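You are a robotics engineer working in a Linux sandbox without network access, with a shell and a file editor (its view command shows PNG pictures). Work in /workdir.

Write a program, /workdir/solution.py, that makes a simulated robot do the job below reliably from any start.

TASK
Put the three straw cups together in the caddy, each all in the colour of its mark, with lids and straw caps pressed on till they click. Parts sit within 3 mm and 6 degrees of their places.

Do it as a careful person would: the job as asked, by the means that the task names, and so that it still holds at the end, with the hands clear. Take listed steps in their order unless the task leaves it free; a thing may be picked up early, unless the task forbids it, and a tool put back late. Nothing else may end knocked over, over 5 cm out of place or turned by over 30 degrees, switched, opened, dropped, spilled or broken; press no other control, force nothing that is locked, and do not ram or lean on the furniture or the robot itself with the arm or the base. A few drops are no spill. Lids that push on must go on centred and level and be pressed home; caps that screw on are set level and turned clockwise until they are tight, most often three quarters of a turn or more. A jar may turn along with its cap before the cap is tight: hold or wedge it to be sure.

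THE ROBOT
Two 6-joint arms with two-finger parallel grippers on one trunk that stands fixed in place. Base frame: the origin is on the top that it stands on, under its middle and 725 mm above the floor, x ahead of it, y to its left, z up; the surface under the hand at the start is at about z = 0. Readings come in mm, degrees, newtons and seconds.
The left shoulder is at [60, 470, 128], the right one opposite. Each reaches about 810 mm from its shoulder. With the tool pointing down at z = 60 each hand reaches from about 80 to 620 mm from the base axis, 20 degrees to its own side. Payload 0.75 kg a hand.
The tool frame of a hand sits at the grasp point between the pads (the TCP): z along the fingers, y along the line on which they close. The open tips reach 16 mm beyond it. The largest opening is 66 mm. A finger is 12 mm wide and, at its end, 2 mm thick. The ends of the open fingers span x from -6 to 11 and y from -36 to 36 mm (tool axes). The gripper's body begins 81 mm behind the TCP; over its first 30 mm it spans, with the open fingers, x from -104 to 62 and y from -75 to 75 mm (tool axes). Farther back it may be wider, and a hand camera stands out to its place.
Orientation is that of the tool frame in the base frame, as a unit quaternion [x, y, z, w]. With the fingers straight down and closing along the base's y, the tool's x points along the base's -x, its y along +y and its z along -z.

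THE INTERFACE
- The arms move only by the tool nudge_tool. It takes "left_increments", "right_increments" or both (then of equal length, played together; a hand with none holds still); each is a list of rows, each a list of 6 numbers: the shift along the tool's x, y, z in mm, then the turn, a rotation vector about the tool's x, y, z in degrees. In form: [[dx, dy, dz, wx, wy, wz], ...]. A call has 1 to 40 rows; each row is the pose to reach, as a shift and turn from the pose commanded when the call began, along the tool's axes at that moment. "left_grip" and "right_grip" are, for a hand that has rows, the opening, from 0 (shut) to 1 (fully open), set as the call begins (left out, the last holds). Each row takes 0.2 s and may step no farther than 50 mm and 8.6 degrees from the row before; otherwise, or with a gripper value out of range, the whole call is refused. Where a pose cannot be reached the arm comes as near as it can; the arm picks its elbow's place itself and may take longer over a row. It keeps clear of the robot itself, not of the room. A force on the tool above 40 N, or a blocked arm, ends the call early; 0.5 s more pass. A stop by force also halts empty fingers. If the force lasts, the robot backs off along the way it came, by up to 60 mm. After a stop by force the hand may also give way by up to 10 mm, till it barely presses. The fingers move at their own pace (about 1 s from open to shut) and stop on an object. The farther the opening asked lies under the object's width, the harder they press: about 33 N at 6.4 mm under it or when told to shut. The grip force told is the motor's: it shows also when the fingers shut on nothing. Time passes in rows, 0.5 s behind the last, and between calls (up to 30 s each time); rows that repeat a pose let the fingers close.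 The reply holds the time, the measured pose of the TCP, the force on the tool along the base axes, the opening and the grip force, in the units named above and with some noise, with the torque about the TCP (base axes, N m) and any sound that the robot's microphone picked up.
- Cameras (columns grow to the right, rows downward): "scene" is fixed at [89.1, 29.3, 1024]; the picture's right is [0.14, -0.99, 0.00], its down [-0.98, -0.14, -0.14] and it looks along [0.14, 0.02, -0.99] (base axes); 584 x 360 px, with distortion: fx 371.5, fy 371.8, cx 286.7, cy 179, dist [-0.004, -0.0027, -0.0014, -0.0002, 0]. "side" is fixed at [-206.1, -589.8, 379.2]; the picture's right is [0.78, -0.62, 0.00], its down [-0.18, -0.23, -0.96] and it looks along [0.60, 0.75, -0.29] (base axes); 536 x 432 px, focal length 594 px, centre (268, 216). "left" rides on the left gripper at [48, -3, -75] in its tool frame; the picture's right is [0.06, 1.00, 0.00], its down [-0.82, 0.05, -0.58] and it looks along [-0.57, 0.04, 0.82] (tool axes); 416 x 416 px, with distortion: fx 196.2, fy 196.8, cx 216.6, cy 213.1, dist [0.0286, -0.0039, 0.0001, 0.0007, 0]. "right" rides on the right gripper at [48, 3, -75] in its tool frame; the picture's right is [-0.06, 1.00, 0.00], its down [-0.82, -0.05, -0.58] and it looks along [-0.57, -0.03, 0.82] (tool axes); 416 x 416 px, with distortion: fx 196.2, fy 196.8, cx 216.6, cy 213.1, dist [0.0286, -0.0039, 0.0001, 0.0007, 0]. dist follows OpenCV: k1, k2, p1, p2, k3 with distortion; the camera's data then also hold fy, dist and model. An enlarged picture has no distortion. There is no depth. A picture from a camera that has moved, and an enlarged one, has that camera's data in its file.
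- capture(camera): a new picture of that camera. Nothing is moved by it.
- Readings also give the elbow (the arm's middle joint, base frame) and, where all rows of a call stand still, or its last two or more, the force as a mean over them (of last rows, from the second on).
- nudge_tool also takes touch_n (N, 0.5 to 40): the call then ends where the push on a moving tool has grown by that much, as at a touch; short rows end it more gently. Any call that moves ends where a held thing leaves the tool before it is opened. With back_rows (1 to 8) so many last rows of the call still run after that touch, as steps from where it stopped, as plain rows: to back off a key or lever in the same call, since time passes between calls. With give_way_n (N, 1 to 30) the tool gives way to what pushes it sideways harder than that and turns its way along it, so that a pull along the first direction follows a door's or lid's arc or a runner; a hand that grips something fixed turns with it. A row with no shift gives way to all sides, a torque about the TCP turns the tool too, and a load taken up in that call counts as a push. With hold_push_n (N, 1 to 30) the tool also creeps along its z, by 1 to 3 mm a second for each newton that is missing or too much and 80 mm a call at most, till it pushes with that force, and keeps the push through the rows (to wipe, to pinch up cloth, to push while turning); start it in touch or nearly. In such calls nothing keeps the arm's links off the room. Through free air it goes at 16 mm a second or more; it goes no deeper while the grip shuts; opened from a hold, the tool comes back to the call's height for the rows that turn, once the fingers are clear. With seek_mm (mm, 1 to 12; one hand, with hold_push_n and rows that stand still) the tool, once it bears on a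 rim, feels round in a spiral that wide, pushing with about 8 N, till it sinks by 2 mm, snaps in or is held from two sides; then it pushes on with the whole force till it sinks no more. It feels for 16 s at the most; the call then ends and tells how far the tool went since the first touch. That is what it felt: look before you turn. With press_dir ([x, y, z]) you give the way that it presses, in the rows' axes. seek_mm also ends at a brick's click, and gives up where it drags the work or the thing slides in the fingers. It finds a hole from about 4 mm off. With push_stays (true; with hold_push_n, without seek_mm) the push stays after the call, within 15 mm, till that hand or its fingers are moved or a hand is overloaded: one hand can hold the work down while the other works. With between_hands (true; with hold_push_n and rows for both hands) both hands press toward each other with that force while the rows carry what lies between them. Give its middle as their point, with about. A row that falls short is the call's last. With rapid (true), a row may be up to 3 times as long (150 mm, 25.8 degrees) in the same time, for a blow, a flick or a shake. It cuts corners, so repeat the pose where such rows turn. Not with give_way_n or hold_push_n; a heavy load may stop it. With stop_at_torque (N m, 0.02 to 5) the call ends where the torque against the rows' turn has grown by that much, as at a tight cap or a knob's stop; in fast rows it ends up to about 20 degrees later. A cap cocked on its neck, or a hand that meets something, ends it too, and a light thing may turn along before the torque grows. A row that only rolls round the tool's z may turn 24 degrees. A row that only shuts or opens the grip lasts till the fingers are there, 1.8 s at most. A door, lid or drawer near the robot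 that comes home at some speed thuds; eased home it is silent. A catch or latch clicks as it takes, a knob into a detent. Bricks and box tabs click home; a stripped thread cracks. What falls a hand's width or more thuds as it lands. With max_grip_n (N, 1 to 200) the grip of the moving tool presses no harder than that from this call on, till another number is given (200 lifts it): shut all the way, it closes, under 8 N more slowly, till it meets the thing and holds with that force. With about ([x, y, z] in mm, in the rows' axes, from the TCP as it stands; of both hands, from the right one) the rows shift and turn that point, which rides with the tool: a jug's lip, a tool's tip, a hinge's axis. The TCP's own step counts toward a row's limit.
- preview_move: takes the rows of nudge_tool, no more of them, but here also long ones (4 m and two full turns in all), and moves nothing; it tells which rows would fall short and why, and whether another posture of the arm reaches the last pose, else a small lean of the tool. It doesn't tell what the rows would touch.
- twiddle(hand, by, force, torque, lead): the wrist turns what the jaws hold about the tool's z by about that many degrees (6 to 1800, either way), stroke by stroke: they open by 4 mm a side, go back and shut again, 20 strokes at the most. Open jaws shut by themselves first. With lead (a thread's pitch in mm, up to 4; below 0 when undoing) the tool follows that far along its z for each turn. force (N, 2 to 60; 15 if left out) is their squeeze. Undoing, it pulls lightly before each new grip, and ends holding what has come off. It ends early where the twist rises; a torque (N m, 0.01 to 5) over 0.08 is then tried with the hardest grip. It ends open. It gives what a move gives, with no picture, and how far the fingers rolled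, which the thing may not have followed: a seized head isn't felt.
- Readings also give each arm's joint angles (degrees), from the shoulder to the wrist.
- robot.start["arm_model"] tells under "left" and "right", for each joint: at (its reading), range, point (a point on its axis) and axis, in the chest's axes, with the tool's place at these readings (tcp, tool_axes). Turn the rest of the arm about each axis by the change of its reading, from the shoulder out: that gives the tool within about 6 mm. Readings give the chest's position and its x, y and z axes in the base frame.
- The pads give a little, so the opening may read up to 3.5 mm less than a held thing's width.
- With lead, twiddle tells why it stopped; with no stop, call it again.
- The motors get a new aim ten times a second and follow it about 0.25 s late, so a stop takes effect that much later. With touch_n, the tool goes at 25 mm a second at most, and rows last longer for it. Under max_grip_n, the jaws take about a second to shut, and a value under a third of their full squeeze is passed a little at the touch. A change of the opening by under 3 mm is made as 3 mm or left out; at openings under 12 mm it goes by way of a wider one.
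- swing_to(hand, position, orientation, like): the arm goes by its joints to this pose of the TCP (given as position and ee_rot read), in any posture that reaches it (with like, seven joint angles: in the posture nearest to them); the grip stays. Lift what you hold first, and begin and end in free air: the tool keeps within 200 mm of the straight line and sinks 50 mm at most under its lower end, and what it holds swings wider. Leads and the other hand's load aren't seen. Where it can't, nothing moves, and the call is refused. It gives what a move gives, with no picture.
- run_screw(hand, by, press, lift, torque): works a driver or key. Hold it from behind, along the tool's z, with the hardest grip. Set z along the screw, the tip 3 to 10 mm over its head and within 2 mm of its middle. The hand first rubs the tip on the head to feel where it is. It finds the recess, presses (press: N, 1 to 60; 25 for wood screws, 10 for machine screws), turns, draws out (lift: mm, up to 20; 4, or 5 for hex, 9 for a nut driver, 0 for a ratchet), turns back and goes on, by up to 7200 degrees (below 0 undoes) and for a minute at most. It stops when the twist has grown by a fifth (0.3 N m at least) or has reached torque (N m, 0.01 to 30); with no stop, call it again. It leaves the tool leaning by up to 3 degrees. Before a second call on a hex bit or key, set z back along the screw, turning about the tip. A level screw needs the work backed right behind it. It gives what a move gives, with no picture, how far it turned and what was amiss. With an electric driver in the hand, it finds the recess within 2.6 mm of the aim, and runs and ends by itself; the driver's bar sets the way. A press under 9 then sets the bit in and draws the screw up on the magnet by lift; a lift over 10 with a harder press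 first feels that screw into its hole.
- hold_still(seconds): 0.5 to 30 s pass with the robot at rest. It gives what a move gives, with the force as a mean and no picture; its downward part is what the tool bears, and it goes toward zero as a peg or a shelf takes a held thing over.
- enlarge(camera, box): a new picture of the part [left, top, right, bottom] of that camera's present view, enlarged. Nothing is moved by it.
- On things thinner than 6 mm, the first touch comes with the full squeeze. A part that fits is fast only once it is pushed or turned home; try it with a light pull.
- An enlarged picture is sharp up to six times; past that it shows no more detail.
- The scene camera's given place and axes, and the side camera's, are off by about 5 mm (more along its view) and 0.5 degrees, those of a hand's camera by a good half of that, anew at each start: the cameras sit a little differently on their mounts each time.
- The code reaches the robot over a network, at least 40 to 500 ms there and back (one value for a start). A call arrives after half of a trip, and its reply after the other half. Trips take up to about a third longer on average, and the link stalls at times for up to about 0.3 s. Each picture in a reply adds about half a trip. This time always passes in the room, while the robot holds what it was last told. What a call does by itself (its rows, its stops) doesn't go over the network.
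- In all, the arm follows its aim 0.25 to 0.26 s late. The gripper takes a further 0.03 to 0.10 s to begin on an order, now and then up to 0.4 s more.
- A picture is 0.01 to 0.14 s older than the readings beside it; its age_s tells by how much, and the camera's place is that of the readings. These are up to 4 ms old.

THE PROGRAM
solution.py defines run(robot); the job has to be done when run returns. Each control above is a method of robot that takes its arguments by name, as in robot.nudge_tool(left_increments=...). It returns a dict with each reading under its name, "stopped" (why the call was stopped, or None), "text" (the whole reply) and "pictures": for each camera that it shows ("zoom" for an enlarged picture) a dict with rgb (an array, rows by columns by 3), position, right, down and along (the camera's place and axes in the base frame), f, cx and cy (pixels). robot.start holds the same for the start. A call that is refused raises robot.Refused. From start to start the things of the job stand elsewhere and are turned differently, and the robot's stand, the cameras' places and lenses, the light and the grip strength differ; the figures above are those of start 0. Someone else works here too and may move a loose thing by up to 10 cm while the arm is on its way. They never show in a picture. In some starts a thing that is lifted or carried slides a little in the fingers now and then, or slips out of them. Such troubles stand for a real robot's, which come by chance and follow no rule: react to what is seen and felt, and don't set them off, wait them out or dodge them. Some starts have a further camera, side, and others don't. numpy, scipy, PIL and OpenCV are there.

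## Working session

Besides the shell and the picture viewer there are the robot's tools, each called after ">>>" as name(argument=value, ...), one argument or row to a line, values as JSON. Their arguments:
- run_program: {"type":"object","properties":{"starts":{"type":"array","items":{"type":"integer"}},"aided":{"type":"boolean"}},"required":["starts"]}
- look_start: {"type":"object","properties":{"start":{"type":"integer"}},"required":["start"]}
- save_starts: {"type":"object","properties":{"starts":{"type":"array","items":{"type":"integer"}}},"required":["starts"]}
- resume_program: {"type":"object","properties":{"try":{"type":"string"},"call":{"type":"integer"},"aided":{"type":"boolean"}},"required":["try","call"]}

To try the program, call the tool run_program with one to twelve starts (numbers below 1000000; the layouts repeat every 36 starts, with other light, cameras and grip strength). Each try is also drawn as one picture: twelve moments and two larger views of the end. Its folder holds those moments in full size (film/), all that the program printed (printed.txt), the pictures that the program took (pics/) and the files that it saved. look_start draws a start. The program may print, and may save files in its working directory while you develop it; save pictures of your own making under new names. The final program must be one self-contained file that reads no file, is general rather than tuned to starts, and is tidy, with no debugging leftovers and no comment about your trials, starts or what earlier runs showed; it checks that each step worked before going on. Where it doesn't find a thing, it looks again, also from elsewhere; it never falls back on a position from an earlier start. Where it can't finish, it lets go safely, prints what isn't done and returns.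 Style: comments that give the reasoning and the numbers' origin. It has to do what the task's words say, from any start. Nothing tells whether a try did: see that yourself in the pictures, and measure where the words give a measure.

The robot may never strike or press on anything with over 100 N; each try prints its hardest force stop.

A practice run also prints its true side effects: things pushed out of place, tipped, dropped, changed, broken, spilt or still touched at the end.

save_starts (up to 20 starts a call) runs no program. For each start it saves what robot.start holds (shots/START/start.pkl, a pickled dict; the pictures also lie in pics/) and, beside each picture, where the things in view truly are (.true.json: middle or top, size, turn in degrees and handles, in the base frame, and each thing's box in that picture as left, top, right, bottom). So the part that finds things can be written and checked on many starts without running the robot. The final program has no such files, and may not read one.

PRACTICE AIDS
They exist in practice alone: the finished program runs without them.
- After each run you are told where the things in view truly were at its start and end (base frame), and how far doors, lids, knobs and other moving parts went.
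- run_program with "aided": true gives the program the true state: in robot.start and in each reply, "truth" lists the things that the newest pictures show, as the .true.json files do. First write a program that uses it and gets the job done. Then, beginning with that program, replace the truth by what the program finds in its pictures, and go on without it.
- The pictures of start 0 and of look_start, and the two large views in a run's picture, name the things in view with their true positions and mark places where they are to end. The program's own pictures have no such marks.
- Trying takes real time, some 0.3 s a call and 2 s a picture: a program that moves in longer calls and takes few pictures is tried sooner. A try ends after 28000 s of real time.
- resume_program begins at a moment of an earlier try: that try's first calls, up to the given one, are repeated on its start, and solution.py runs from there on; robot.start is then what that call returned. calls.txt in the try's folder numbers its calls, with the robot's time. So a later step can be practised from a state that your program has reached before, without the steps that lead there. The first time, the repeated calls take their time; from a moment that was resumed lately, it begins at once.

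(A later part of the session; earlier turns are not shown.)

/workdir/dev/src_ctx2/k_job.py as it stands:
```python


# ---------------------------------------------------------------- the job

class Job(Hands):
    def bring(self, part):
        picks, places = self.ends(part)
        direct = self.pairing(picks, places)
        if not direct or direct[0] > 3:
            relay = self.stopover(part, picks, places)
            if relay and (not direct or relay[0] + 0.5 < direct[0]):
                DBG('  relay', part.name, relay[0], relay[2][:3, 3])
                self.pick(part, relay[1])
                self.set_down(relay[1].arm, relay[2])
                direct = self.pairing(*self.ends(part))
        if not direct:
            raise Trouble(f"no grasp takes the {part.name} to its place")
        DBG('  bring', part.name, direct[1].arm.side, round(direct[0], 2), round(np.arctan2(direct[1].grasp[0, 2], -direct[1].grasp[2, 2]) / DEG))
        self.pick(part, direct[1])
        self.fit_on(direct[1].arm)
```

```bash
cd /workdir && cat src/i_planner.py; cat dev/dbg.py; cat dev/brief.sh
```

```text
# ---------------------------------------------------------------- choosing how to move a part

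BASES = {"lid": "beaker", "straw": "lid", "cap": "straw"}
# A seated part's foot along the axis of the part that takes it.
SEATS = {"lid": BEAKER.length - 7, "straw": BEAKER_FLOOR - (BEAKER.length - 7), "cap": 130.0}
LIFT = 35.0     # a part is raised this far before it travels
Plan = collections.namedtuple("Plan", "cost hold stopover")


class Planner(Survey):
    """Chooses arm, grasp and, where one grasp will not do, a place to set a part down on the way."""

    def base(self, part):
        return self.things.get(f"{part.colour} {BASES[part.kind]}" if part.kind in BASES else "caddy")

    def planned_seat(self, kind, colour):
        caddy = self.things["caddy"]
        if kind == "beaker":
            return caddy.T @ pose([(caddy.shape.marks.index(colour) - 1) * WELL_PITCH, WELL_Y, WELL_FLOOR])
        return shifted(self.planned_seat(BASES[kind], colour), UP * SEATS[kind])

    def cup(self, part):
        """The parts of its own cup, which the grasps are made to clear."""
        return [t for t in self.things.values() if t.colour == part.colour and (t.done or t is part)]

    def carrier(self, part):
        return next((arm for arm in self.arms.values() if arm.held is part), None)

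    def lift(self, part):
        """An upright straw has to come out of the holder or the lid, and rise over it."""
        if part.kind == "straw" and part.T[2, 2] > 0.9:
            return 58.0 if part.in_holder else HANDLING["straw"].entry + HOVER
        return LIFT

    def holds(self, part, T, lift, ways, finished=False, seated=False):
        """Those of the ways (holds by a key) that serve for the part at T, with their cost there.
        finished: with beakers, lids and straws already in the caddy."""
        without, extra = self.cup(part) if seated else [part], []
        if finished:
            earlier = [t for t in self.things.values() if t.kind in BASES.values()]
            without = earlier + [part]
            extra = [(t.shape, self.planned_seat(t.kind, t.colour)) for t in earlier
                     if not (seated and t.colour == part.colour)]
        rooms = {arm: Room(self, arm, without, False, extra) for arm in self.arms.values()}
        found = {key: best_hold(rooms[way.arm], part.kind, T, way.grasp, lift) for key, way in ways.items()
                 if not (seated and abs(way.grasp[2, 1]) > 0.5)}
        return {key: hold._replace(cost=hold.cost + GRASPS[part.kind][key[1]][0]) for key, hold in found.items() if hold}

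    def ways(self, part):
        return {(side, k): Hold(0, arm, grasp, 0) for side, arm in self.arms.items()
                for k, (_, grasp) in enumerate(GRASPS[part.kind])}

    def picks(self, part, finished=False):
        arm = self.carrier(part)
        if arm:
            return {("held", 0): Hold(0, arm, inv(arm.in_hand), 0)}
        seated = np.linalg.norm(gap(part.T, self.planned_seat(part.kind, part.colour))[:3]) < 12
        return self.holds(part, part.T, self.lift(part), self.ways(part), finished, seated)

    def places(self, part, ways, finished=False):
        seat = self.planned_seat(part.kind, part.colour)
        return self.holds(part, seat, HANDLING[part.kind].entry + HOVER, ways, finished, True)

    @staticmethod
    def pairing(first, second):
        """The cheapest grasp that serves at both ends, as a plan; or None."""
        both = [Plan(first[key].cost + second[key].cost, first[key], None) for key in first if key in second]
        return min(both, key=lambda plan: plan.cost, default=None)

    def free_spots(self, part):
        """Places on bare wood that both arms reach, those with most room around them first."""
        spots = box(np.arange(120, 440, 30), np.arange(-270, 271, 30), [0])
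        room = Room(self, self.arms["left"], [part], other_arm=False)
        free = cKDTree(room.points[:, :2]).query(spots[:, :2])[0]
        bare = self.unknown.query(spots[:, :2])[0]
        caddy = self.things["caddy"]
        free = np.minimum(free, caddy.shape.distance(apply(inv(caddy.T), spots + 10 * UP)) - 40)
        score = np.minimum(free, 90) - 0.15 * np.linalg.norm(spots - [240, 0, 0], axis=1)
        chosen = []
        for k in np.argsort(-score):
            if (min(free[k], bare[k] + 10) > max(45, part.shape.length / 2 + 10)
                    and all(np.linalg.norm(spots[k] - p) > 50 for p in chosen)):
                chosen.append(spots[k])
        return chosen

    def relay(self, part, picks, finished=False):
        """A plan to set the part down where another grasp can take it on to its seat; or None."""
        places, best = self.places(part, self.ways(part), finished), None
        for count, spot in enumerate(self.free_spots(part)[:8]):
            if best and count >= (2 if best.cost < 4 else 4):
                break
            standing = part.kind in ("beaker", "lid")
            for T in [pose(spot)] if standing else [lying(part.kind, spot, a * DEG) for a in range(0, 360, 45)]:
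                first = self.pairing(picks, self.holds(part, T, LIFT, picks))
                second = first and self.pairing(self.holds(part, T, LIFT, places, finished), places)
                if second and (best is None or first.cost + second.cost < best.cost):
                    best = Plan(first.cost + second.cost, first.hold, T)
        return best

    def direct(self, part):
        picks = self.picks(part)
        return self.pairing(picks, self.places(part, picks))

    def plan(self, part):
        """A cost over 3 means little room or reach, so a second grasp is then considered."""
        direct = self.direct(part)
        if direct and direct.cost < 3:
            return direct
        relay = self.relay(part, self.picks(part))
        if relay and (not direct or relay.cost + 0.5 < direct.cost):
            return relay
        if not direct:
            raise Trouble(f"no grasp takes the {part.name} to its place")
        return direct

    def rescue(self, cap):
        """A plan to move a cap now, if the finished cups would leave too little room to take it."""
        later = min([hold.cost for hold in self.picks(cap, True).values()], default=np.inf)
        if later < 1.6:
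            return None
        picks = self.picks(cap)
        if min([hold.cost for hold in picks.values()], default=np.inf) < later - 0.3:
            return self.relay(cap, picks, True)
        return None

import pickle, time, traceback, os
np.set_printoptions(precision=2,suppress=True,linewidth=220,legacy='1.25')
def _fmt(x):
    if isinstance(x,(float,np.floating)): return f'{x:.2f}'
    if isinstance(x,tuple): return '('+' '.join(map(_fmt,x))+')'
    return str(x)
_out=open('dbg.txt','w')
def DBG(*a): print(*map(_fmt,a),file=_out,flush=True)
LOG=[]
_look=Station.look
def _look2(self,camera,points=None,border=12.0):
    v=_look(self,camera,points,border); v.number=len(LOG)
    v.things={n:t.T.copy() for n,t in self.things.items()}; v.call=self.calls
    d=v.__dict__
    LOG.append(v); _slim()
    return v
def _slim():
    for v in LOG[:-40]:
        if hasattr(v,'rgb') and not hasattr(v,'rgb8') and v.number>45:
            v.rgb8=(v.rgb*255+.5).astype(np.uint8); del v.rgb, v.hsv; v.maps={}
Station.look=_look2
_fit=Station.fit
def _fit2(self,things,views,*a,**k):
    _fit(self,things,views,*a,**k)
    if len(views)<4:
        for v in views: v.fitted={t.name:t.T.copy() for t in things}
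        DBG('        views',[v.number for v in views])
Station.fit=_fit2
_call=Station.call
Station.calls=0
def _call2(self,name,**kw):
    r=_call(self,name,**kw); self.calls+=1
    if 't' in r: self.t=r['t']
    if r.get('truth'):
        self.truth=getattr(self,'truth',{}); self.truth.update({t['name'].replace('beaker lid','lid').replace('straw cap','cap').replace('cup caddy','caddy').replace('straw holder','holder'):t for t in r['truth']})
    if 'left_position' in r:
        extra=[l for l in r['text'].splitlines() if not l.startswith(('left_','right_','chest','t:','left joints','right joints','stops so far'))]
        if extra: DBG('   >>',self.calls,r.get('t'),name,extra)
    return r
Station.call=_call2
def dump(st,name='log.pkl'):
    out=[]
    for v in LOG:
        d={k:x for k,x in v.__dict__.items() if k not in('rgb','hsv','maps')}
        if 'rgb8' not in d: d['rgb8']=(v.rgb*255+.5).astype(np.uint8)
        out.append(d)
    pickle.dump(dict(views=out,start=getattr(st,'start0',st.robot.start),scene=st.scene_error,errors={h:a.errors for h,a in st.arms.items()},things={n:(t.kind,t.colour,t.T,getattr(t.shape,'marks',None)) for n,t in st.things.items()},fix=[T for s,T in st.fixtures if s is LEAFLET],truth=getattr(st,'truth',None)),open(name,'wb'))
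def checkpoint(st,tag):
    DBG(f'== {tag} call {st.calls} t {st.t} cpu {time.process_time():.0f} wall {time.time()-_T0:.0f}')
    pickle.dump(dict(start=getattr(st,'start0',st.robot.start),calls=st.calls,scene=st.scene_error,arms={h:(a.errors,(a.aim,a.anchored,a.way,a.learned),a.held and a.held.name,a.in_hand) for h,a in st.arms.items()},
        things={n:(t.kind,t.colour,t.T,getattr(t.shape,'marks',None),(t.done,t.clicked)) for n,t in st.things.items()},lost={n:(t.kind,t.colour,t.T) for n,t in st.lost.items()},holes=getattr(st,'holes',None),fix=[(None if s is LEAFLET else s.clouds,T) for s,T in st.fixtures[3:]],
        unknown=st.unknown.data,wood={n:l.wood for n,l in st.lenses.items()}),open(f'cp_{st.calls}.pkl','wb'))
def restore(cls,robot,path):
    d=pickle.load(open(path,'rb')); now=robot.start
    class R: start=d['start']
    st=cls(R); st.robot=robot; st.start0=d['start']; st.calls=d['calls']; st.scene_error=d['scene']
    for n,(kind,colour,T,marks,done) in d['things'].items():
        st.things[n]=Thing(kind,colour,Caddy(marks) if kind=='caddy' else HOLDER if kind=='holder' else SHAPES[kind],T); st.things[n].done,st.things[n].clicked=done
    st.lost={n:Thing(k,c,HOLDER if k=='holder' else SHAPES[k],T) for n,(k,c,T) in d['lost'].items()}; st.holes=d['holes']
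    for h,a in st.arms.items():
        a.errors,(a.aim,a.anchored,a.way,a.learned),held,a.in_hand=d['arms'][h]; a.held=held and st.things[held]
    st.fixtures+=[(LEAFLET if c is None else Solid(c),T) for c,T in d['fix']]; st.unknown=cKDTree(d['unknown'])
    for n,l in st.lenses.items(): l.wood=d['wood'][n]
    st.call('hold_still',seconds=0.5)
    return st
_T0=time.time()
def compare(st):
    for n,t in st.things.items():
        tr=getattr(st,'truth',{}).get(n)
        s=f'{n:14s} {t.middle} match {getattr(t,"match",0):.2f} seen {getattr(t,"seen",0):.0f}'
        if tr:
            s+=f' err {t.middle-tr["centre"]}'
            if t.kind=='cap': s+=f' yaw err {wrapped(np.arctan2(t.T[1,2],t.T[0,2])-tr["yaw"]*DEG)/DEG:.0f}'
        DBG(s)
    DBG('leaflets',[(T[:2,3].round(),round(np.arctan2(T[1,0],T[0,0])/DEG)) for s,T in st.fixtures[3:]])
    for h,a in st.arms.items(): DBG(h,a.errors[:6]/DEG,a.errors[6:9],a.errors[9:12]/DEG,a.errors[12:15],a.errors[15:]/DEG)
    DBG('scene',st.scene_error[:3],st.scene_error[3:]/DEG)

GONE=[]
def DBG_STEP(st,step): checkpoint(st,step[0].name if step else 'stock')
def DBG_SURVEY(st):
    global JOB
    JOB=st; compare(st); checkpoint(st,'survey')
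_init=Job.__init__
def _init2(self,robot):
    global JOB
    JOB=self; _init(self,robot)
Job.__init__=_init2
_run=run
def run(robot):
    try:
        if RESUME:
            st=restore(Job,robot,RESUME); st.assemble(); st.finish()
        else: _run(robot)
    except Exception: DBG(traceback.format_exc()); print(traceback.format_exc())
    finally: DBG('end',JOB.calls,getattr(JOB,'t',0),time.process_time(),time.time()-_T0); dump(JOB)
RESUME=None
#!/bin/sh
# brief.sh RUN : the log without controller lines and without routine stock sights
awk '/views \[/{v=$0; sub(/ *views /,"",v); next} /sight|in hand|seated/{ if (v!="" || $4<0.5) print v, $0; v=""; next} !/step |settle|lower|^view |press|own doubt/{print}' /workdir/runs/$1*/dbg.txt | tr -s ' ' | cut -c1-170
```

```bash
cd /workdir && cat src/j_hands.py
```

```text
# ---------------------------------------------------------------- handling one part

# The other cameras may be a little off against the working hand's, which sets the frame.
OTHER_VIEW = {"scene": information([1.2] * 3, [0.03] * 3), "left": information([1.5] * 3, [0.3] * 3)}
OTHER_VIEW["right"] = OTHER_VIEW["left"]
POISE = 4.0     # a part is centred this far above its first touch


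class Hands(Planner):
    """Picks, sets down and fits parts, by eye."""

    def seat(self, part):
        """Where the part belongs on its base as that was last seen."""
        base = self.base(part)
        if part.kind == "beaker":
            return self.planned_seat(part.kind, part.colour)
        if part.kind == "straw":        # upright through the bore
            return pose(apply(base.T, BORE * UP) + UP * (SEATS["straw"] - BORE))
        return base.T @ pose(UP * SEATS[part.kind])

    def mouth(self, part):
        """Points around the opening that takes the part."""
        seat, entry = self.seat(part), HANDLING[part.kind].entry
        radius, depth = {"beaker": (50, 5), "lid": (30, 35), "straw": (30, 20), "cap": (8, 40)}[part.kind]
        return apply(seat, np.vstack([ring(radius, entry, 8), ring(radius, entry - depth, 8)]))

    def offset(self, part):
        """The part against its seat: sideways where the two meet and upward (mm), and its tilt."""
        D, entry = inv(self.seat(part)) @ part.T, HANDLING[part.kind].entry
        return np.hypot(*apply(D, UP * max(entry - D[2, 3], 0))[:2]), D[2, 3], np.arccos(min(D[2, 2], 1))

    def journey(self, arm, goal, **options):
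        """Travels to a pose, with the other arm parked."""
        q = arm.solve(goal, 0.5)
        if q is None:
            raise Trouble(f"the {arm.side} arm cannot reach there")
        self.park(self.other(arm))
        self.travel(arm, q, **options)

    def shows(self, thing, views):
        filled = None if thing.kind == "caddy" else self.filled(thing, views)
        return thing.match > 0.4 and (filled is None or filled > 0.5)

    def sight(self, part, views, reaches=(6, 3, 1.5), rise=1.0, lean=0.3):
        """Refits a resting part; False if it is not where it was."""
        before = part.T
        part.rest_at(before, rise, lean)
        self.fit([part], views, reaches)
        DBG('    sight', part.name, part.match, part.kind != 'caddy' and self.filled(part, views), part.T[:3, 3] - before[:3, 3])
        if not self.shows(part, views):
            part.T = before
            return False
        return True

    # ---- picking

    def take(self, part, hold):
        """Closes the fingers on a part where it is."""
        arm, how = hold.arm, HANDLING[part.kind]

        def tool(back=0.0):
            return spun(part.T, hold.spin) @ hold.grasp @ pose(-back * UP)

        def check(reaches):
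            if not self.sight(part, [self.look(arm.side, part.corners, 14)], reaches):
                raise Trouble(f"the {part.name} is not where it was")

        self.journey(arm, tool(STANDOFF), **{arm.side + "_grip": how.opening / FULL_OPENING})
        check((8, 4, 2, 1.2))
        if np.linalg.norm(arm.miss(tool(STANDOFF), (0, 0, 0))[:3]) > 4:
            arm.correct(tool(STANDOFF - 8))
        # The open fingers pass a beaker by less than 4 mm, so they are centred before they get there.
        arm.glide(tool(24 if part.kind == "beaker" else 9), 6, speed=10)
        if part.kind == "beaker":
            arm.settle(tool(15), 1.5, height=3)
        arm.correct(tool(1))
        check((3, 1.5, 1))
        if not arm.settle(tool(), 1.3, height=1.2) and np.linalg.norm(arm.miss(tool(), (0, 0, 0))[:3]) > 3:
            raise Trouble(f"the fingers did not get around the {part.name}")
        arm.grip(0, how.force)
        arm.held, arm.in_hand = part, inv(hold.grasp)
        DBG('    gripped', arm.width)
        self.feel(arm)

    def pick(self, part, hold):
        arm, part.clicked = hold.arm, False
        self.take(part, hold)
        rise = self.lift(part) * (part.T[:3, 2] if self.lift(part) > LIFT else UP)
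        arm.glide(shifted(arm.pose, rise), 8, speed=12)
        self.carry(arm)
        self.in_hand(arm, [self.look(arm.side, part.corners)])

    def gripping(self, arm):
        """The pads give, so a held part reads up to 3.5 mm narrower than it is."""
        by_ends = abs(arm.in_hand[1, 2]) > 0.5
        width = arm.held.shape.length if by_ends else HANDLING[arm.held.kind].width
        return -5.5 < arm.width - width < (7 if arm.held.kind == "straw" else 3)     # or by its collar

    def feel(self, arm):
        if not self.gripping(arm):
            raise Trouble(f"the {arm.held.name} is not between the fingers")

    def in_hand(self, arm, views, base=None):
        """Measures how the part sits in the hand, and with it where its base is."""
        part, tool = arm.held, arm.pose
        self.feel(arm)
        self.carry(arm)
        before = part.T

        def expect(T):
            part.expect(T, self.grip_belief(tool, T))

        expect(before)
        best = self.fit_alone(part, views[:1], (4, 2, 1.2)).match, part.T, part.seen
        for swing, slide in itertools.product((0, 7, -7, 15, -15, 25, -25, 38, -38), (0, 6, 13)):
            if best[0] > 0.6:
                break
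            swung = tool @ pose(10 * UP, rot([0, swing * DEG, 0])) @ pose(-10 * UP) @ inv(tool) @ before
            expect(shifted(swung, -slide * unit(UP - tool[:3, 1] * tool[2, 1])))
            if self.fit_alone(part, views[:1], (8, 4, 2, 1.2)).match > best[0] + 0.06 and part.seen > best[2] + 3:
                best = part.match, part.T, part.seen
        expect(best[1])
        if base:
            base.rest_at(base.T, 1.0, 0.4)
        self.fit([part] + [base] * bool(base), views, (5, 2.5, 1.2))
        DBG('    in hand', part.name, best[0], part.match, round(part.seen), self.filled(part, views),
            gap(before, part.T) / np.r_[1, 1, 1, DEG, DEG, DEG], base and (base.match, round(base.seen), gap(base.expected, base.T)[:3]))
        if not self.shows(part, views):
            part.T = before
            raise Trouble(f"the {part.name} was not seen in the hand")
        arm.in_hand = inv(tool) @ part.T
        if base and not self.shows(base, views):
            base.T = base.expected
            raise Trouble(f"the {base.name} is not where it was")

    @staticmethod
    def grip_belief(tool, T):
        """Flat pads leave a part free to slide along them and to swing about the line between them."""
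        A = carried_to(T, tool @ pose(10 * UP))
        return A.T @ information([3, 0.4, 3], [1.2, 6, 1.2], tool[:3, :3]) @ A

    # ---- watching

    def foresee(self, view, things, noise):
        """What an enlarged picture (0.45 mm a pixel) would tell about two things, its own error aside."""
        H, A = np.zeros((12, 12)), np.vstack([carried_to(view.T, thing.T) for thing in things])
        for s, thing in zip((slice(0, 6), slice(6, 12)), things):
            edges = self.edges(view, thing, 0)
            if edges:
                H[s, s] = edges.normal_form(view.T, thing.T, 1)[0] * (view.depth(thing.middle) / view.f[0] / 0.45) ** 2
        return H - H @ A @ np.linalg.solve(noise + A.T @ H @ A, A.T @ H)

    def watch(self, arm, enough):
        """The cameras to watch the fitting by. Where the hand's own and the scene camera leave more
        doubt than `enough` (mm), the other hand goes where its camera adds most."""
        part, helper = arm.held, self.other(arm)
        things, target = (part, self.base(part)), apply(self.seat(part), UP * HANDLING[part.kind].entry)
        known = (self.foresee(self.lens(arm.side), things, VIEW_NOISE[arm.side])
                 + self.foresee(self.lens("scene"), things, OTHER_VIEW["scene"]))
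        known[:6, :6] += self.grip_belief(arm.pose, part.T)
        known[6:, 6:] += information([15, 15, 1], [1.5, 1.5, 10])
        between = np.hstack([carried_to(part.T, pose(target))[:3], -carried_to(things[1].T, pose(target))[:3]])

        def doubt(H):
            return np.sqrt(np.diag(between @ np.linalg.inv(H) @ between.T) @ [1, 1, 0.2])

        DBG('    own doubt', doubt(known))
        if doubt(known) < enough:
            return [arm.side, "scene"]
        room, found = Room(self, helper), []
        for yaw, rise, pitch, distance in itertools.product(range(0, 360, 20), (12, 28), (15, 45), (210, 290)):
            R = tool_axes(yaw * DEG, pitch * DEG)
            eye = target + distance * (UP * np.sin(rise * DEG) - heading(yaw * DEG) * np.cos(rise * DEG))
            q = helper.solve(pose(eye - R @ self.mounts[helper.side][:3, 3], R), 8)
            if q is not None and room.clearance(q, helper.width, True) > 35:
                added = self.foresee(self.lens(helper.side, q), things, OTHER_VIEW[helper.side])
                found.append((doubt(known + added) + distance / 4000, q, (yaw, rise, pitch, distance)))
        for value, q, tag in sorted(found, key=lambda f: f[0])[:4]:
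            DBG('    watch', value, tag)
            try:
                self.travel(helper, q)
                return [arm.side, "scene", helper.side]
            except Trouble:
                continue
        return [arm.side, "scene"]

    def look_at_work(self, part, cameras, lid=None):
        """The part and the mouth of its base, from the working hand (the first camera) and the others."""
        self.carry(self.arms[cameras[0]])
        points = np.vstack([part.corners, lid.corners if lid else self.mouth(part)])
        views = [self.look(camera, points, 10) for camera in cameras]
        for view in views[1:]:
            view.noise = OTHER_VIEW[view.camera]
        return views

    # ---- fitting

    def lower(self, arm, goal, point, short=2.5):
        """Down to a pose; False if something holds the hand up by more than `short` mm.
        A joint may merely stick, so it is asked three times."""
        learned = arm.learned.copy()
        for _ in range(3):
            arm.correct(goal, point)
            self.carry(arm)
            miss = arm.miss(goal, point)
            DBG('      lower', miss[:3], miss[3:] / DEG)
            if miss[2] > -short:
                return True
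        arm.learned = learned
        return False

    def centre(self, arm, tool, cameras):
        """Brings the held part just over its mouth. The chamfers take in about 3 mm."""
        part, entry = arm.held, HANDLING[arm.held.kind].entry
        for _ in range(5):
            self.in_hand(arm, self.look_at_work(part, cameras), self.base(part))
            aside, height, tilt = self.offset(part)
            DBG('    offset', aside, height - entry, tilt / DEG)
            if aside < 1.3 and tilt < 2.5 * DEG and height < entry + POISE + 3:
                return
            if aside > 4 or tilt > 5 * DEG or height > entry + HOVER + 5:
                arm.glide(tool(entry + HOVER - 3), speed=10)
            arm.settle(tool(entry + POISE), 0.9, arm.in_hand[:3, 3], 2.0)
        if aside > 2.2:
            raise Trouble(f"the {part.name} could not be centred")

    def enter(self, arm, tool, cameras):
        """Takes the centred part down to its seat; False if it does not go in or does not click."""
        part, entry = arm.held, HANDLING[arm.held.kind].entry

        def lower(height, short=2.5):
            return self.lower(arm, tool(height), apply(arm.in_hand, UP * max(entry - height - 5, 0)), short)

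        if part.kind == "beaker":       # it slides down the last millimetres by itself
            return lower(entry - 7, 4) and lower(0.5, 5)
        if part.kind == "straw":
            return lower(entry - 6, 3) and all(lower(height, 6) for height in (74, 50, 26, 6))
        clicks = self.clicks
        lower(entry - 4)
        self.in_hand(arm, self.look_at_work(part, cameras), self.base(part))
        aside, height, tilt = self.offset(part)
        DBG('    entered', aside, height, tilt / DEG)
        if self.clicks == clicks and (aside > {"lid": 2.8, "cap": 1.8}[part.kind] or tilt > 7 * DEG):
            return False
        q, point = arm.solve(shifted(arm.pose, -UP * max(height, 0)), 0), apply(arm.in_hand, 15 * UP)
        if q is None:
            raise Trouble(f"the {arm.side} arm cannot press the {part.name} on")
        for newtons in (5, 12, 19, 26, 33):
            clicked, stopped = self.clicks > clicks, arm.push(q, point, newtons)
            DBG('      press', newtons, gap(arm.pose, arm.pose_at(q)) / np.r_[1, 1, 1, DEG, DEG, DEG], arm.force, arm.width)
            if stopped or clicked:      # one step past the click presses it home
                break
        arm.push(arm.q, point, 0)
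        self.carry(arm)
        part.clicked = self.clicks > clicks
        return part.clicked

    def fit_on(self, arm):
        """Brings the held part onto its base, lets go and checks how it sits."""
        part, entry = arm.held, HANDLING[arm.held.kind].entry
        room = Room(self, arm, self.cup(part), other_arm=False)
        hold = best_hold(room, part.kind, self.seat(part), inv(arm.in_hand), entry + HOVER)
        if not hold:
            raise Trouble(f"the {part.name} cannot be put on as it is held")

        def tool(height):
            return spun(self.seat(part) @ pose(height * UP), hold.spin) @ inv(arm.in_hand)

        self.journey(arm, tool(entry + HOVER))
        cameras = self.watch(arm, 0.8 if part.kind == "beaker" else 0)
        for attempt in range(3):
            self.centre(arm, tool, cameras)
            if self.enter(arm, tool, cameras):
                break
            arm.glide(shifted(arm.pose, UP * max(entry + 8 - self.offset(part)[1], 5)), 6, speed=8)
            self.carry(arm)
            if attempt == 2:
                raise Trouble(f"the {part.name} did not go home")
            if len(cameras) < 3:
                cameras = self.watch(arm, 0)
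        self.leave(arm, cameras)

    def leave(self, arm, cameras):
        """Lets go of a part in its place and checks how it sits."""
        part, base = arm.held, self.base(arm.held)
        lid = self.base(base) if part.kind == "cap" else None
        if lid:
            self.straighten(arm, cameras)
        self.let_go(arm)
        views, below = self.look_at_work(part, cameras, lid), [base] + [lid] * bool(lid)
        part.rest_at(self.seat(part), 2, 2)
        for thing in below:
            thing.rest_at(thing.T, 1.0, 0.4)
        self.fit([part] + below, views, (5, 2.5, 1.2))
        DBG('    seated', part.match, base.match, self.offset(part), lid and self.lean(part) / DEG)
        part.done = self.shows(part, views) and self.seated(part)
        if not part.done:
            raise Trouble(f"the {part.name} does not sit in its place")

    def seated(self, part):
        """A straw can lean by 7 degrees in the bore; that is put right once its cap is on."""
        aside, height, tilt = self.offset(part)
        return (aside < 3 and abs(height) < 3 and tilt < (9 if part.kind == "straw" else 6) * DEG
                and (part.clicked or part.kind in ("beaker", "straw")))

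    def bore(self, cap):
        return apply(self.base(self.base(cap)).T, BORE * UP)

    def lean(self, cap):
        """The straw runs from the lid's bore to the cap: the turn that would set it upright."""
        return turn_between(unit(cap.middle - self.bore(cap)), UP)

    def straighten(self, arm, cameras):
        """A straw stays as its foot is put down, so by its cap it is held upright just off the floor."""
        cap, straw = arm.held, self.base(arm.held)
        lid = self.base(straw)
        for attempt in range(5):
            self.in_hand(arm, self.look_at_work(cap, cameras, lid), lid)
            turn, bore = rot(self.lean(cap)), self.bore(cap)
            straw.T = pose(cap.T[:3, 3], turn.T) @ pose(-SEATS["cap"] * UP)
            DBG('    lean', self.lean(cap) / DEG, straw.T[2, 3] - self.seat(straw)[2, 3])
            if np.linalg.norm(self.lean(cap)) < 2 * DEG or attempt == 4:
                break
            rise = self.seat(straw)[2, 3] + 3 - straw.T[2, 3]
            arm.settle(pose(bore - turn @ bore + UP * rise, turn) @ arm.pose, 0.6, arm.in_hand[:3, 3], 1.5, 3)
        straw.T[2, 3] = self.seat(straw)[2, 3]

    def set_upright(self, cap):
        hold = min(self.picks(cap).values(), key=lambda hold: hold.cost, default=None)
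        if not hold:
            raise Trouble(f"no grasp reaches the {cap.name}")
        self.take(cap, hold)
        self.leave(hold.arm, self.watch(hold.arm, 0))

    def let_go(self, arm):
        self.carry(arm)
        arm.grip(HANDLING[arm.held.kind].opening)
        arm.held = None
        arm.glide(arm.pose @ pose(-STANDOFF * UP), 8, speed=10)

    def set_down(self, arm, T):
        """Puts the held part on the table at T."""
        part = arm.held
        hold = best_hold(Room(self, arm, other_arm=False), part.kind, shifted(T, 1.5 * UP), inv(arm.in_hand), LIFT)
        if not hold:
            raise Trouble(f"the {part.name} cannot be set down as it is held")

        def tool(height):
            return spun(shifted(T, UP * height), hold.spin) @ inv(arm.in_hand)

        self.journey(arm, tool(LIFT))
        with contextlib.suppress(Trouble):      # unseen, it is still better on the table than in the hand
            self.in_hand(arm, [self.look(arm.side, part.corners)])
        self.feel(arm)
        arm.glide(tool(8), 8, speed=8)
        self.lower(arm, tool(0.5), arm.in_hand[:3, 3], 1.2)
        self.let_go(arm)
        part.T = T
        if not self.sight(part, [self.look(arm.side, part.corners, 14)], (8, 4, 2, 1.2)):
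            raise Trouble(f"the {part.name} did not stay where it was set down")
```

```bash
cd /workdir && cat src/k_job.py
```

```text
# ---------------------------------------------------------------- the job

CLEAR_HEIGHT = 175.0    # over the finished cups
TRIES = 5               # for each part


class Job(Hands):
    """Beakers, lids, straws and caps in the leaflet's order, with a new look at everything after a trouble."""

    def __init__(self, robot):
        super().__init__(robot)
        self.failures, self.rescues = collections.Counter(), collections.Counter()
        self.at_hand = None

    def gone(self, thing, views):
        """True only if the pictures speak against its place; what is hidden is taken to be there."""
        filled = self.filled(thing, views) if thing.colour else None
        sightings = [e for e in (self.edges(view, thing, 3) for view in views) if e]
        expected, seen = sum(e.expected for e in sightings), sum(e.support(e.view.T, thing.T, e.reach) for e in sightings)
        GONE.append((thing.name, thing.done, filled, round(expected), seen / max(expected, 1)))
        return (filled is not None and filled < 0.3) or (expected > 30 and seen < 0.25 * expected)

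    def resting(self):
        return [t for t in self.landmarks() if not self.carrier(t)]

    def glance(self):
        """Someone else works here too, so the whole table is checked before each reach."""
        views = [self.look("scene")]
        GONE.clear()
        moved_away = [t.name for t in self.resting() if self.gone(t, views)]
        DBG('  glance', *[g for g in GONE if (g[2] is not None and g[2] < 0.6) or (g[3] > 20 and g[4] < 0.5)])
        if moved_away:
            raise Trouble(f"not where it was: {', '.join(moved_away)}")

    def lose(self, thing):
        self.lost[thing.name] = self.things.pop(thing.name)
        if thing.in_holder and "holder" in self.things:
            self.lose(self.things["holder"])

    def attached(self, part):
        """Clicked on, or a straw well into its lid: lifting it would take the cup along."""
        if part.kind == "straw" and self.ready(part):
            aside, height, _ = self.offset(part)
            return aside < 5 and height < HANDLING["straw"].entry - 20
        return part.clicked

    def withdraw(self, arm):
        """Takes a hand out from between the things: back along its fingers if empty, then straight up."""
        if arm.held and self.attached(arm.held):
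            self.let_go(arm)
        if arm.held:
            arm.grip(0, HANDLING[arm.held.kind].force)
            if not self.gripping(arm):
                self.lose(arm.held)
                opening, arm.held = HANDLING[arm.held.kind].opening, None
                arm.grip(opening)
        room = Room(self, arm)
        if not arm.held and room.clearance(arm.q, arm.width) < 8:
            with contextlib.suppress(Trouble):
                arm.glide(arm.pose @ pose(-STANDOFF * UP), 8, speed=10)
        self.carry(arm)
        lowest = min(arm.pose[2, 3] - 16, arm.held.corners[:, 2].min() if arm.held else np.inf)
        path, least = [], min(room.clearance(arm.q, arm.width), 12) - 3
        for rise in np.arange(10, CLEAR_HEIGHT - lowest, 10):
            q = arm.solve(shifted(arm.pose, UP * rise), 1)
            if q is None or np.abs(q - ([arm.q] + path)[-1]).max() > 20 * DEG or room.clearance(q, arm.width) < least:
                break
            path.append(q)
        if path:
            with contextlib.suppress(Trouble):
                arm.follow(path, 20)
        self.carry(arm)

    def follow_caddy(self, views):
        """If the caddy was moved, what stands in it has gone along."""
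        caddy = self.things["caddy"]
        before = caddy.T
        if not self.sight(caddy, views, (4, 2), 0.1, 0.05):
            found = [c for c in map(self.find_caddy, views) if c]
            if found:
                T = max(found, key=lambda c: c.seen).T
                caddy.T = pose(T[:3, 3] * [1, 1, 0], rot(UP * np.arctan2(T[1, 0], T[0, 0])))
                if not self.sight(caddy, views, (6, 3, 1.5), 0.1, 0.05):
                    caddy.T = before
        for part in self.things.values():
            if part.done:
                part.T = caddy.T @ inv(before) @ part.T

    def look_in_place(self, part, views):
        """A part that got away over its place may have ended in it."""
        base, last = self.base(part), part.T
        if base and (base.done or base.kind == "caddy"):
            self.things[part.name], part.T = part, self.seat(part)
            if self.sight(part, views, (5, 2.5, 1.2), 1.5, 2):
                part.done = self.seated(part)
            else:
                part.T = last
                del self.things[part.name]

    def capped(self):
        """The caps of the cups that are together."""
        cups = [[self.things.get(f"{colour} {kind}") for kind in SHAPES] for colour in COLOURS]
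        return [cup[-1] for cup in cups if all(part and part.done for part in cup)]

    def take_stock(self):
        """Clears the view, checks every thing and looks for those that are not where they were."""
        for arm in self.arms.values():
            self.withdraw(arm)
        for arm in self.arms.values():
            self.park(arm)
        views = self.scene_tiles()
        self.follow_caddy(views)
        for part in self.resting():
            if part.colour and (self.gone(part, views) if part.done else not self.sight(part, views, (4, 2, 1.2), 0.3, 0.3)):
                self.lose(part)
        for cap in self.capped():
            for part in (self.base(self.base(cap)), cap):
                self.sight(part, views, (5, 2.5, 1.2), 0.1, 0.3)
            DBG('  lean', cap.name, self.lean(cap) / DEG)
        for kind, colour in self.missing():
            if f"{colour} {kind}" in self.lost:
                self.look_in_place(self.lost[f"{colour} {kind}"], views)
        self.search(views)
        self.floor = SURVEY_FLOOR if self.missing() else 0.0
        self.search_around([])
        self.floor = 0.0

    def carry_out(self, part, plan):
        arm = plan.hold.arm
        DBG('  bring', part.name, arm.side, plan.cost, round(np.arctan2(plan.hold.grasp[0, 2], -plan.hold.grasp[2, 2]) / DEG), plan.stopover is not None and plan.stopover[:3, 3])
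        if not arm.held:
            self.glance()
            self.pick(part, plan.hold)
            if plan.stopover is None and not self.direct(part):     # it may sit askew in the fingers
                plan = self.plan(part)
        if plan.stopover is None:
            self.fit_on(arm)
        else:
            self.set_down(arm, plan.stopover)

    def put_aside(self, arm):
        """Frees a hand: sets its part down for a new grasp, or else on any free spot."""
        part = arm.held
        plan = self.relay(part, self.picks(part), part.kind == "cap")
        poses = [pose(spot) if part.kind in ("beaker", "lid") else lying(part.kind, spot, yaw * DEG)
                 for spot in self.free_spots(part) for yaw in range(0, 360, 45)]
        for T in [plan.stopover] if plan else poses:
            if self.holds(part, T, LIFT, self.picks(part)):
                return self.set_down(arm, T)
        raise Trouble(f"there is no place to set the {part.name} down")

    def ready(self, part):
        return part.kind == "beaker" or getattr(self.base(part), "done", False)

    def next_step(self):
        """The part to see to and its plan (None: put it aside); or None when all that can be is done."""
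        for arm in self.arms.values():
            if arm.held and self.failures[arm.held.name] < TRIES + 2:
                part = self.at_hand = arm.held
                return part, self.plan(part) if self.ready(part) and self.failures[part.name] in (0, 1, 3) else None
        todo = [t for t in self.things.values() if t.colour and not t.done and self.failures[t.name] < TRIES]
        for kind in SHAPES:
            parts = [t for t in todo if t.kind == kind and self.ready(t)]
            if not parts:
                continue
            for cap in todo:
                if cap.kind == "cap" != kind and self.rescues[cap.name, kind] < 2:
                    self.at_hand, plan = cap, self.rescue(cap)
                    self.rescues[cap.name, kind] += 1 if plan else 2
                    if plan:
                        return cap, plan
            # The easiest first: taking it away makes room for the others.
            part, plan = min(((part, self.direct(part)) for part in parts),
                             key=lambda p: (p[1].cost if p[1] else 9) + 3 * self.failures[p[0].name])
            self.at_hand = part
            return part, plan if plan and plan.cost < 3 else self.plan(part)
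        return None

    def assemble(self):
        checked = False
        for _ in range(70):
            self.at_hand = None
            try:
                step = self.next_step()
                leaning = [cap for cap in self.capped() if self.failures[cap.name] < TRIES
                           and np.linalg.norm(self.lean(cap)) > 3.2 * DEG]
                if step is None and checked and not leaning:
                    return
                checked = step is None and not leaning
                if step is None and leaning:
                    self.failures[leaning[0].name] += 1
                    self.set_upright(leaning[0])
                elif step is None:
                    self.take_stock()
                elif step[1] is None:
                    self.put_aside(self.carrier(step[0]))
                else:
                    self.carry_out(*step)
                DBG_STEP(self, step)
            except (Trouble, self.robot.Refused) as why:
                print(f"Trouble: {why}")
                DBG('!! TROUBLE', why)
                self.failures[self.at_hand and self.at_hand.name] += 1
                with contextlib.suppress(Trouble, self.robot.Refused):
                    self.take_stock()
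                DBG_STEP(self, None)

    def finish(self):
        """Hands clear, and a word on what is left."""
        for arm in self.arms.values():
            with contextlib.suppress(Trouble, self.robot.Refused):
                if arm.held:
                    self.put_aside(arm)
                self.withdraw(arm)
                self.park(arm)
        left = [f"{colour} {kind}" for kind in SHAPES for colour in COLOURS
                if not getattr(self.things.get(f"{colour} {kind}"), "done", False)]
        print(f"Not done: {', '.join(left)}." if left else "All three cups are together in the caddy.")


def run(robot):
    job = Job(robot)
    try:
        job.survey()
        DBG_SURVEY(job)
        job.assemble()
    except (Trouble, robot.Refused) as why:
        print(f"Trouble: {why}")
    job.finish()
```

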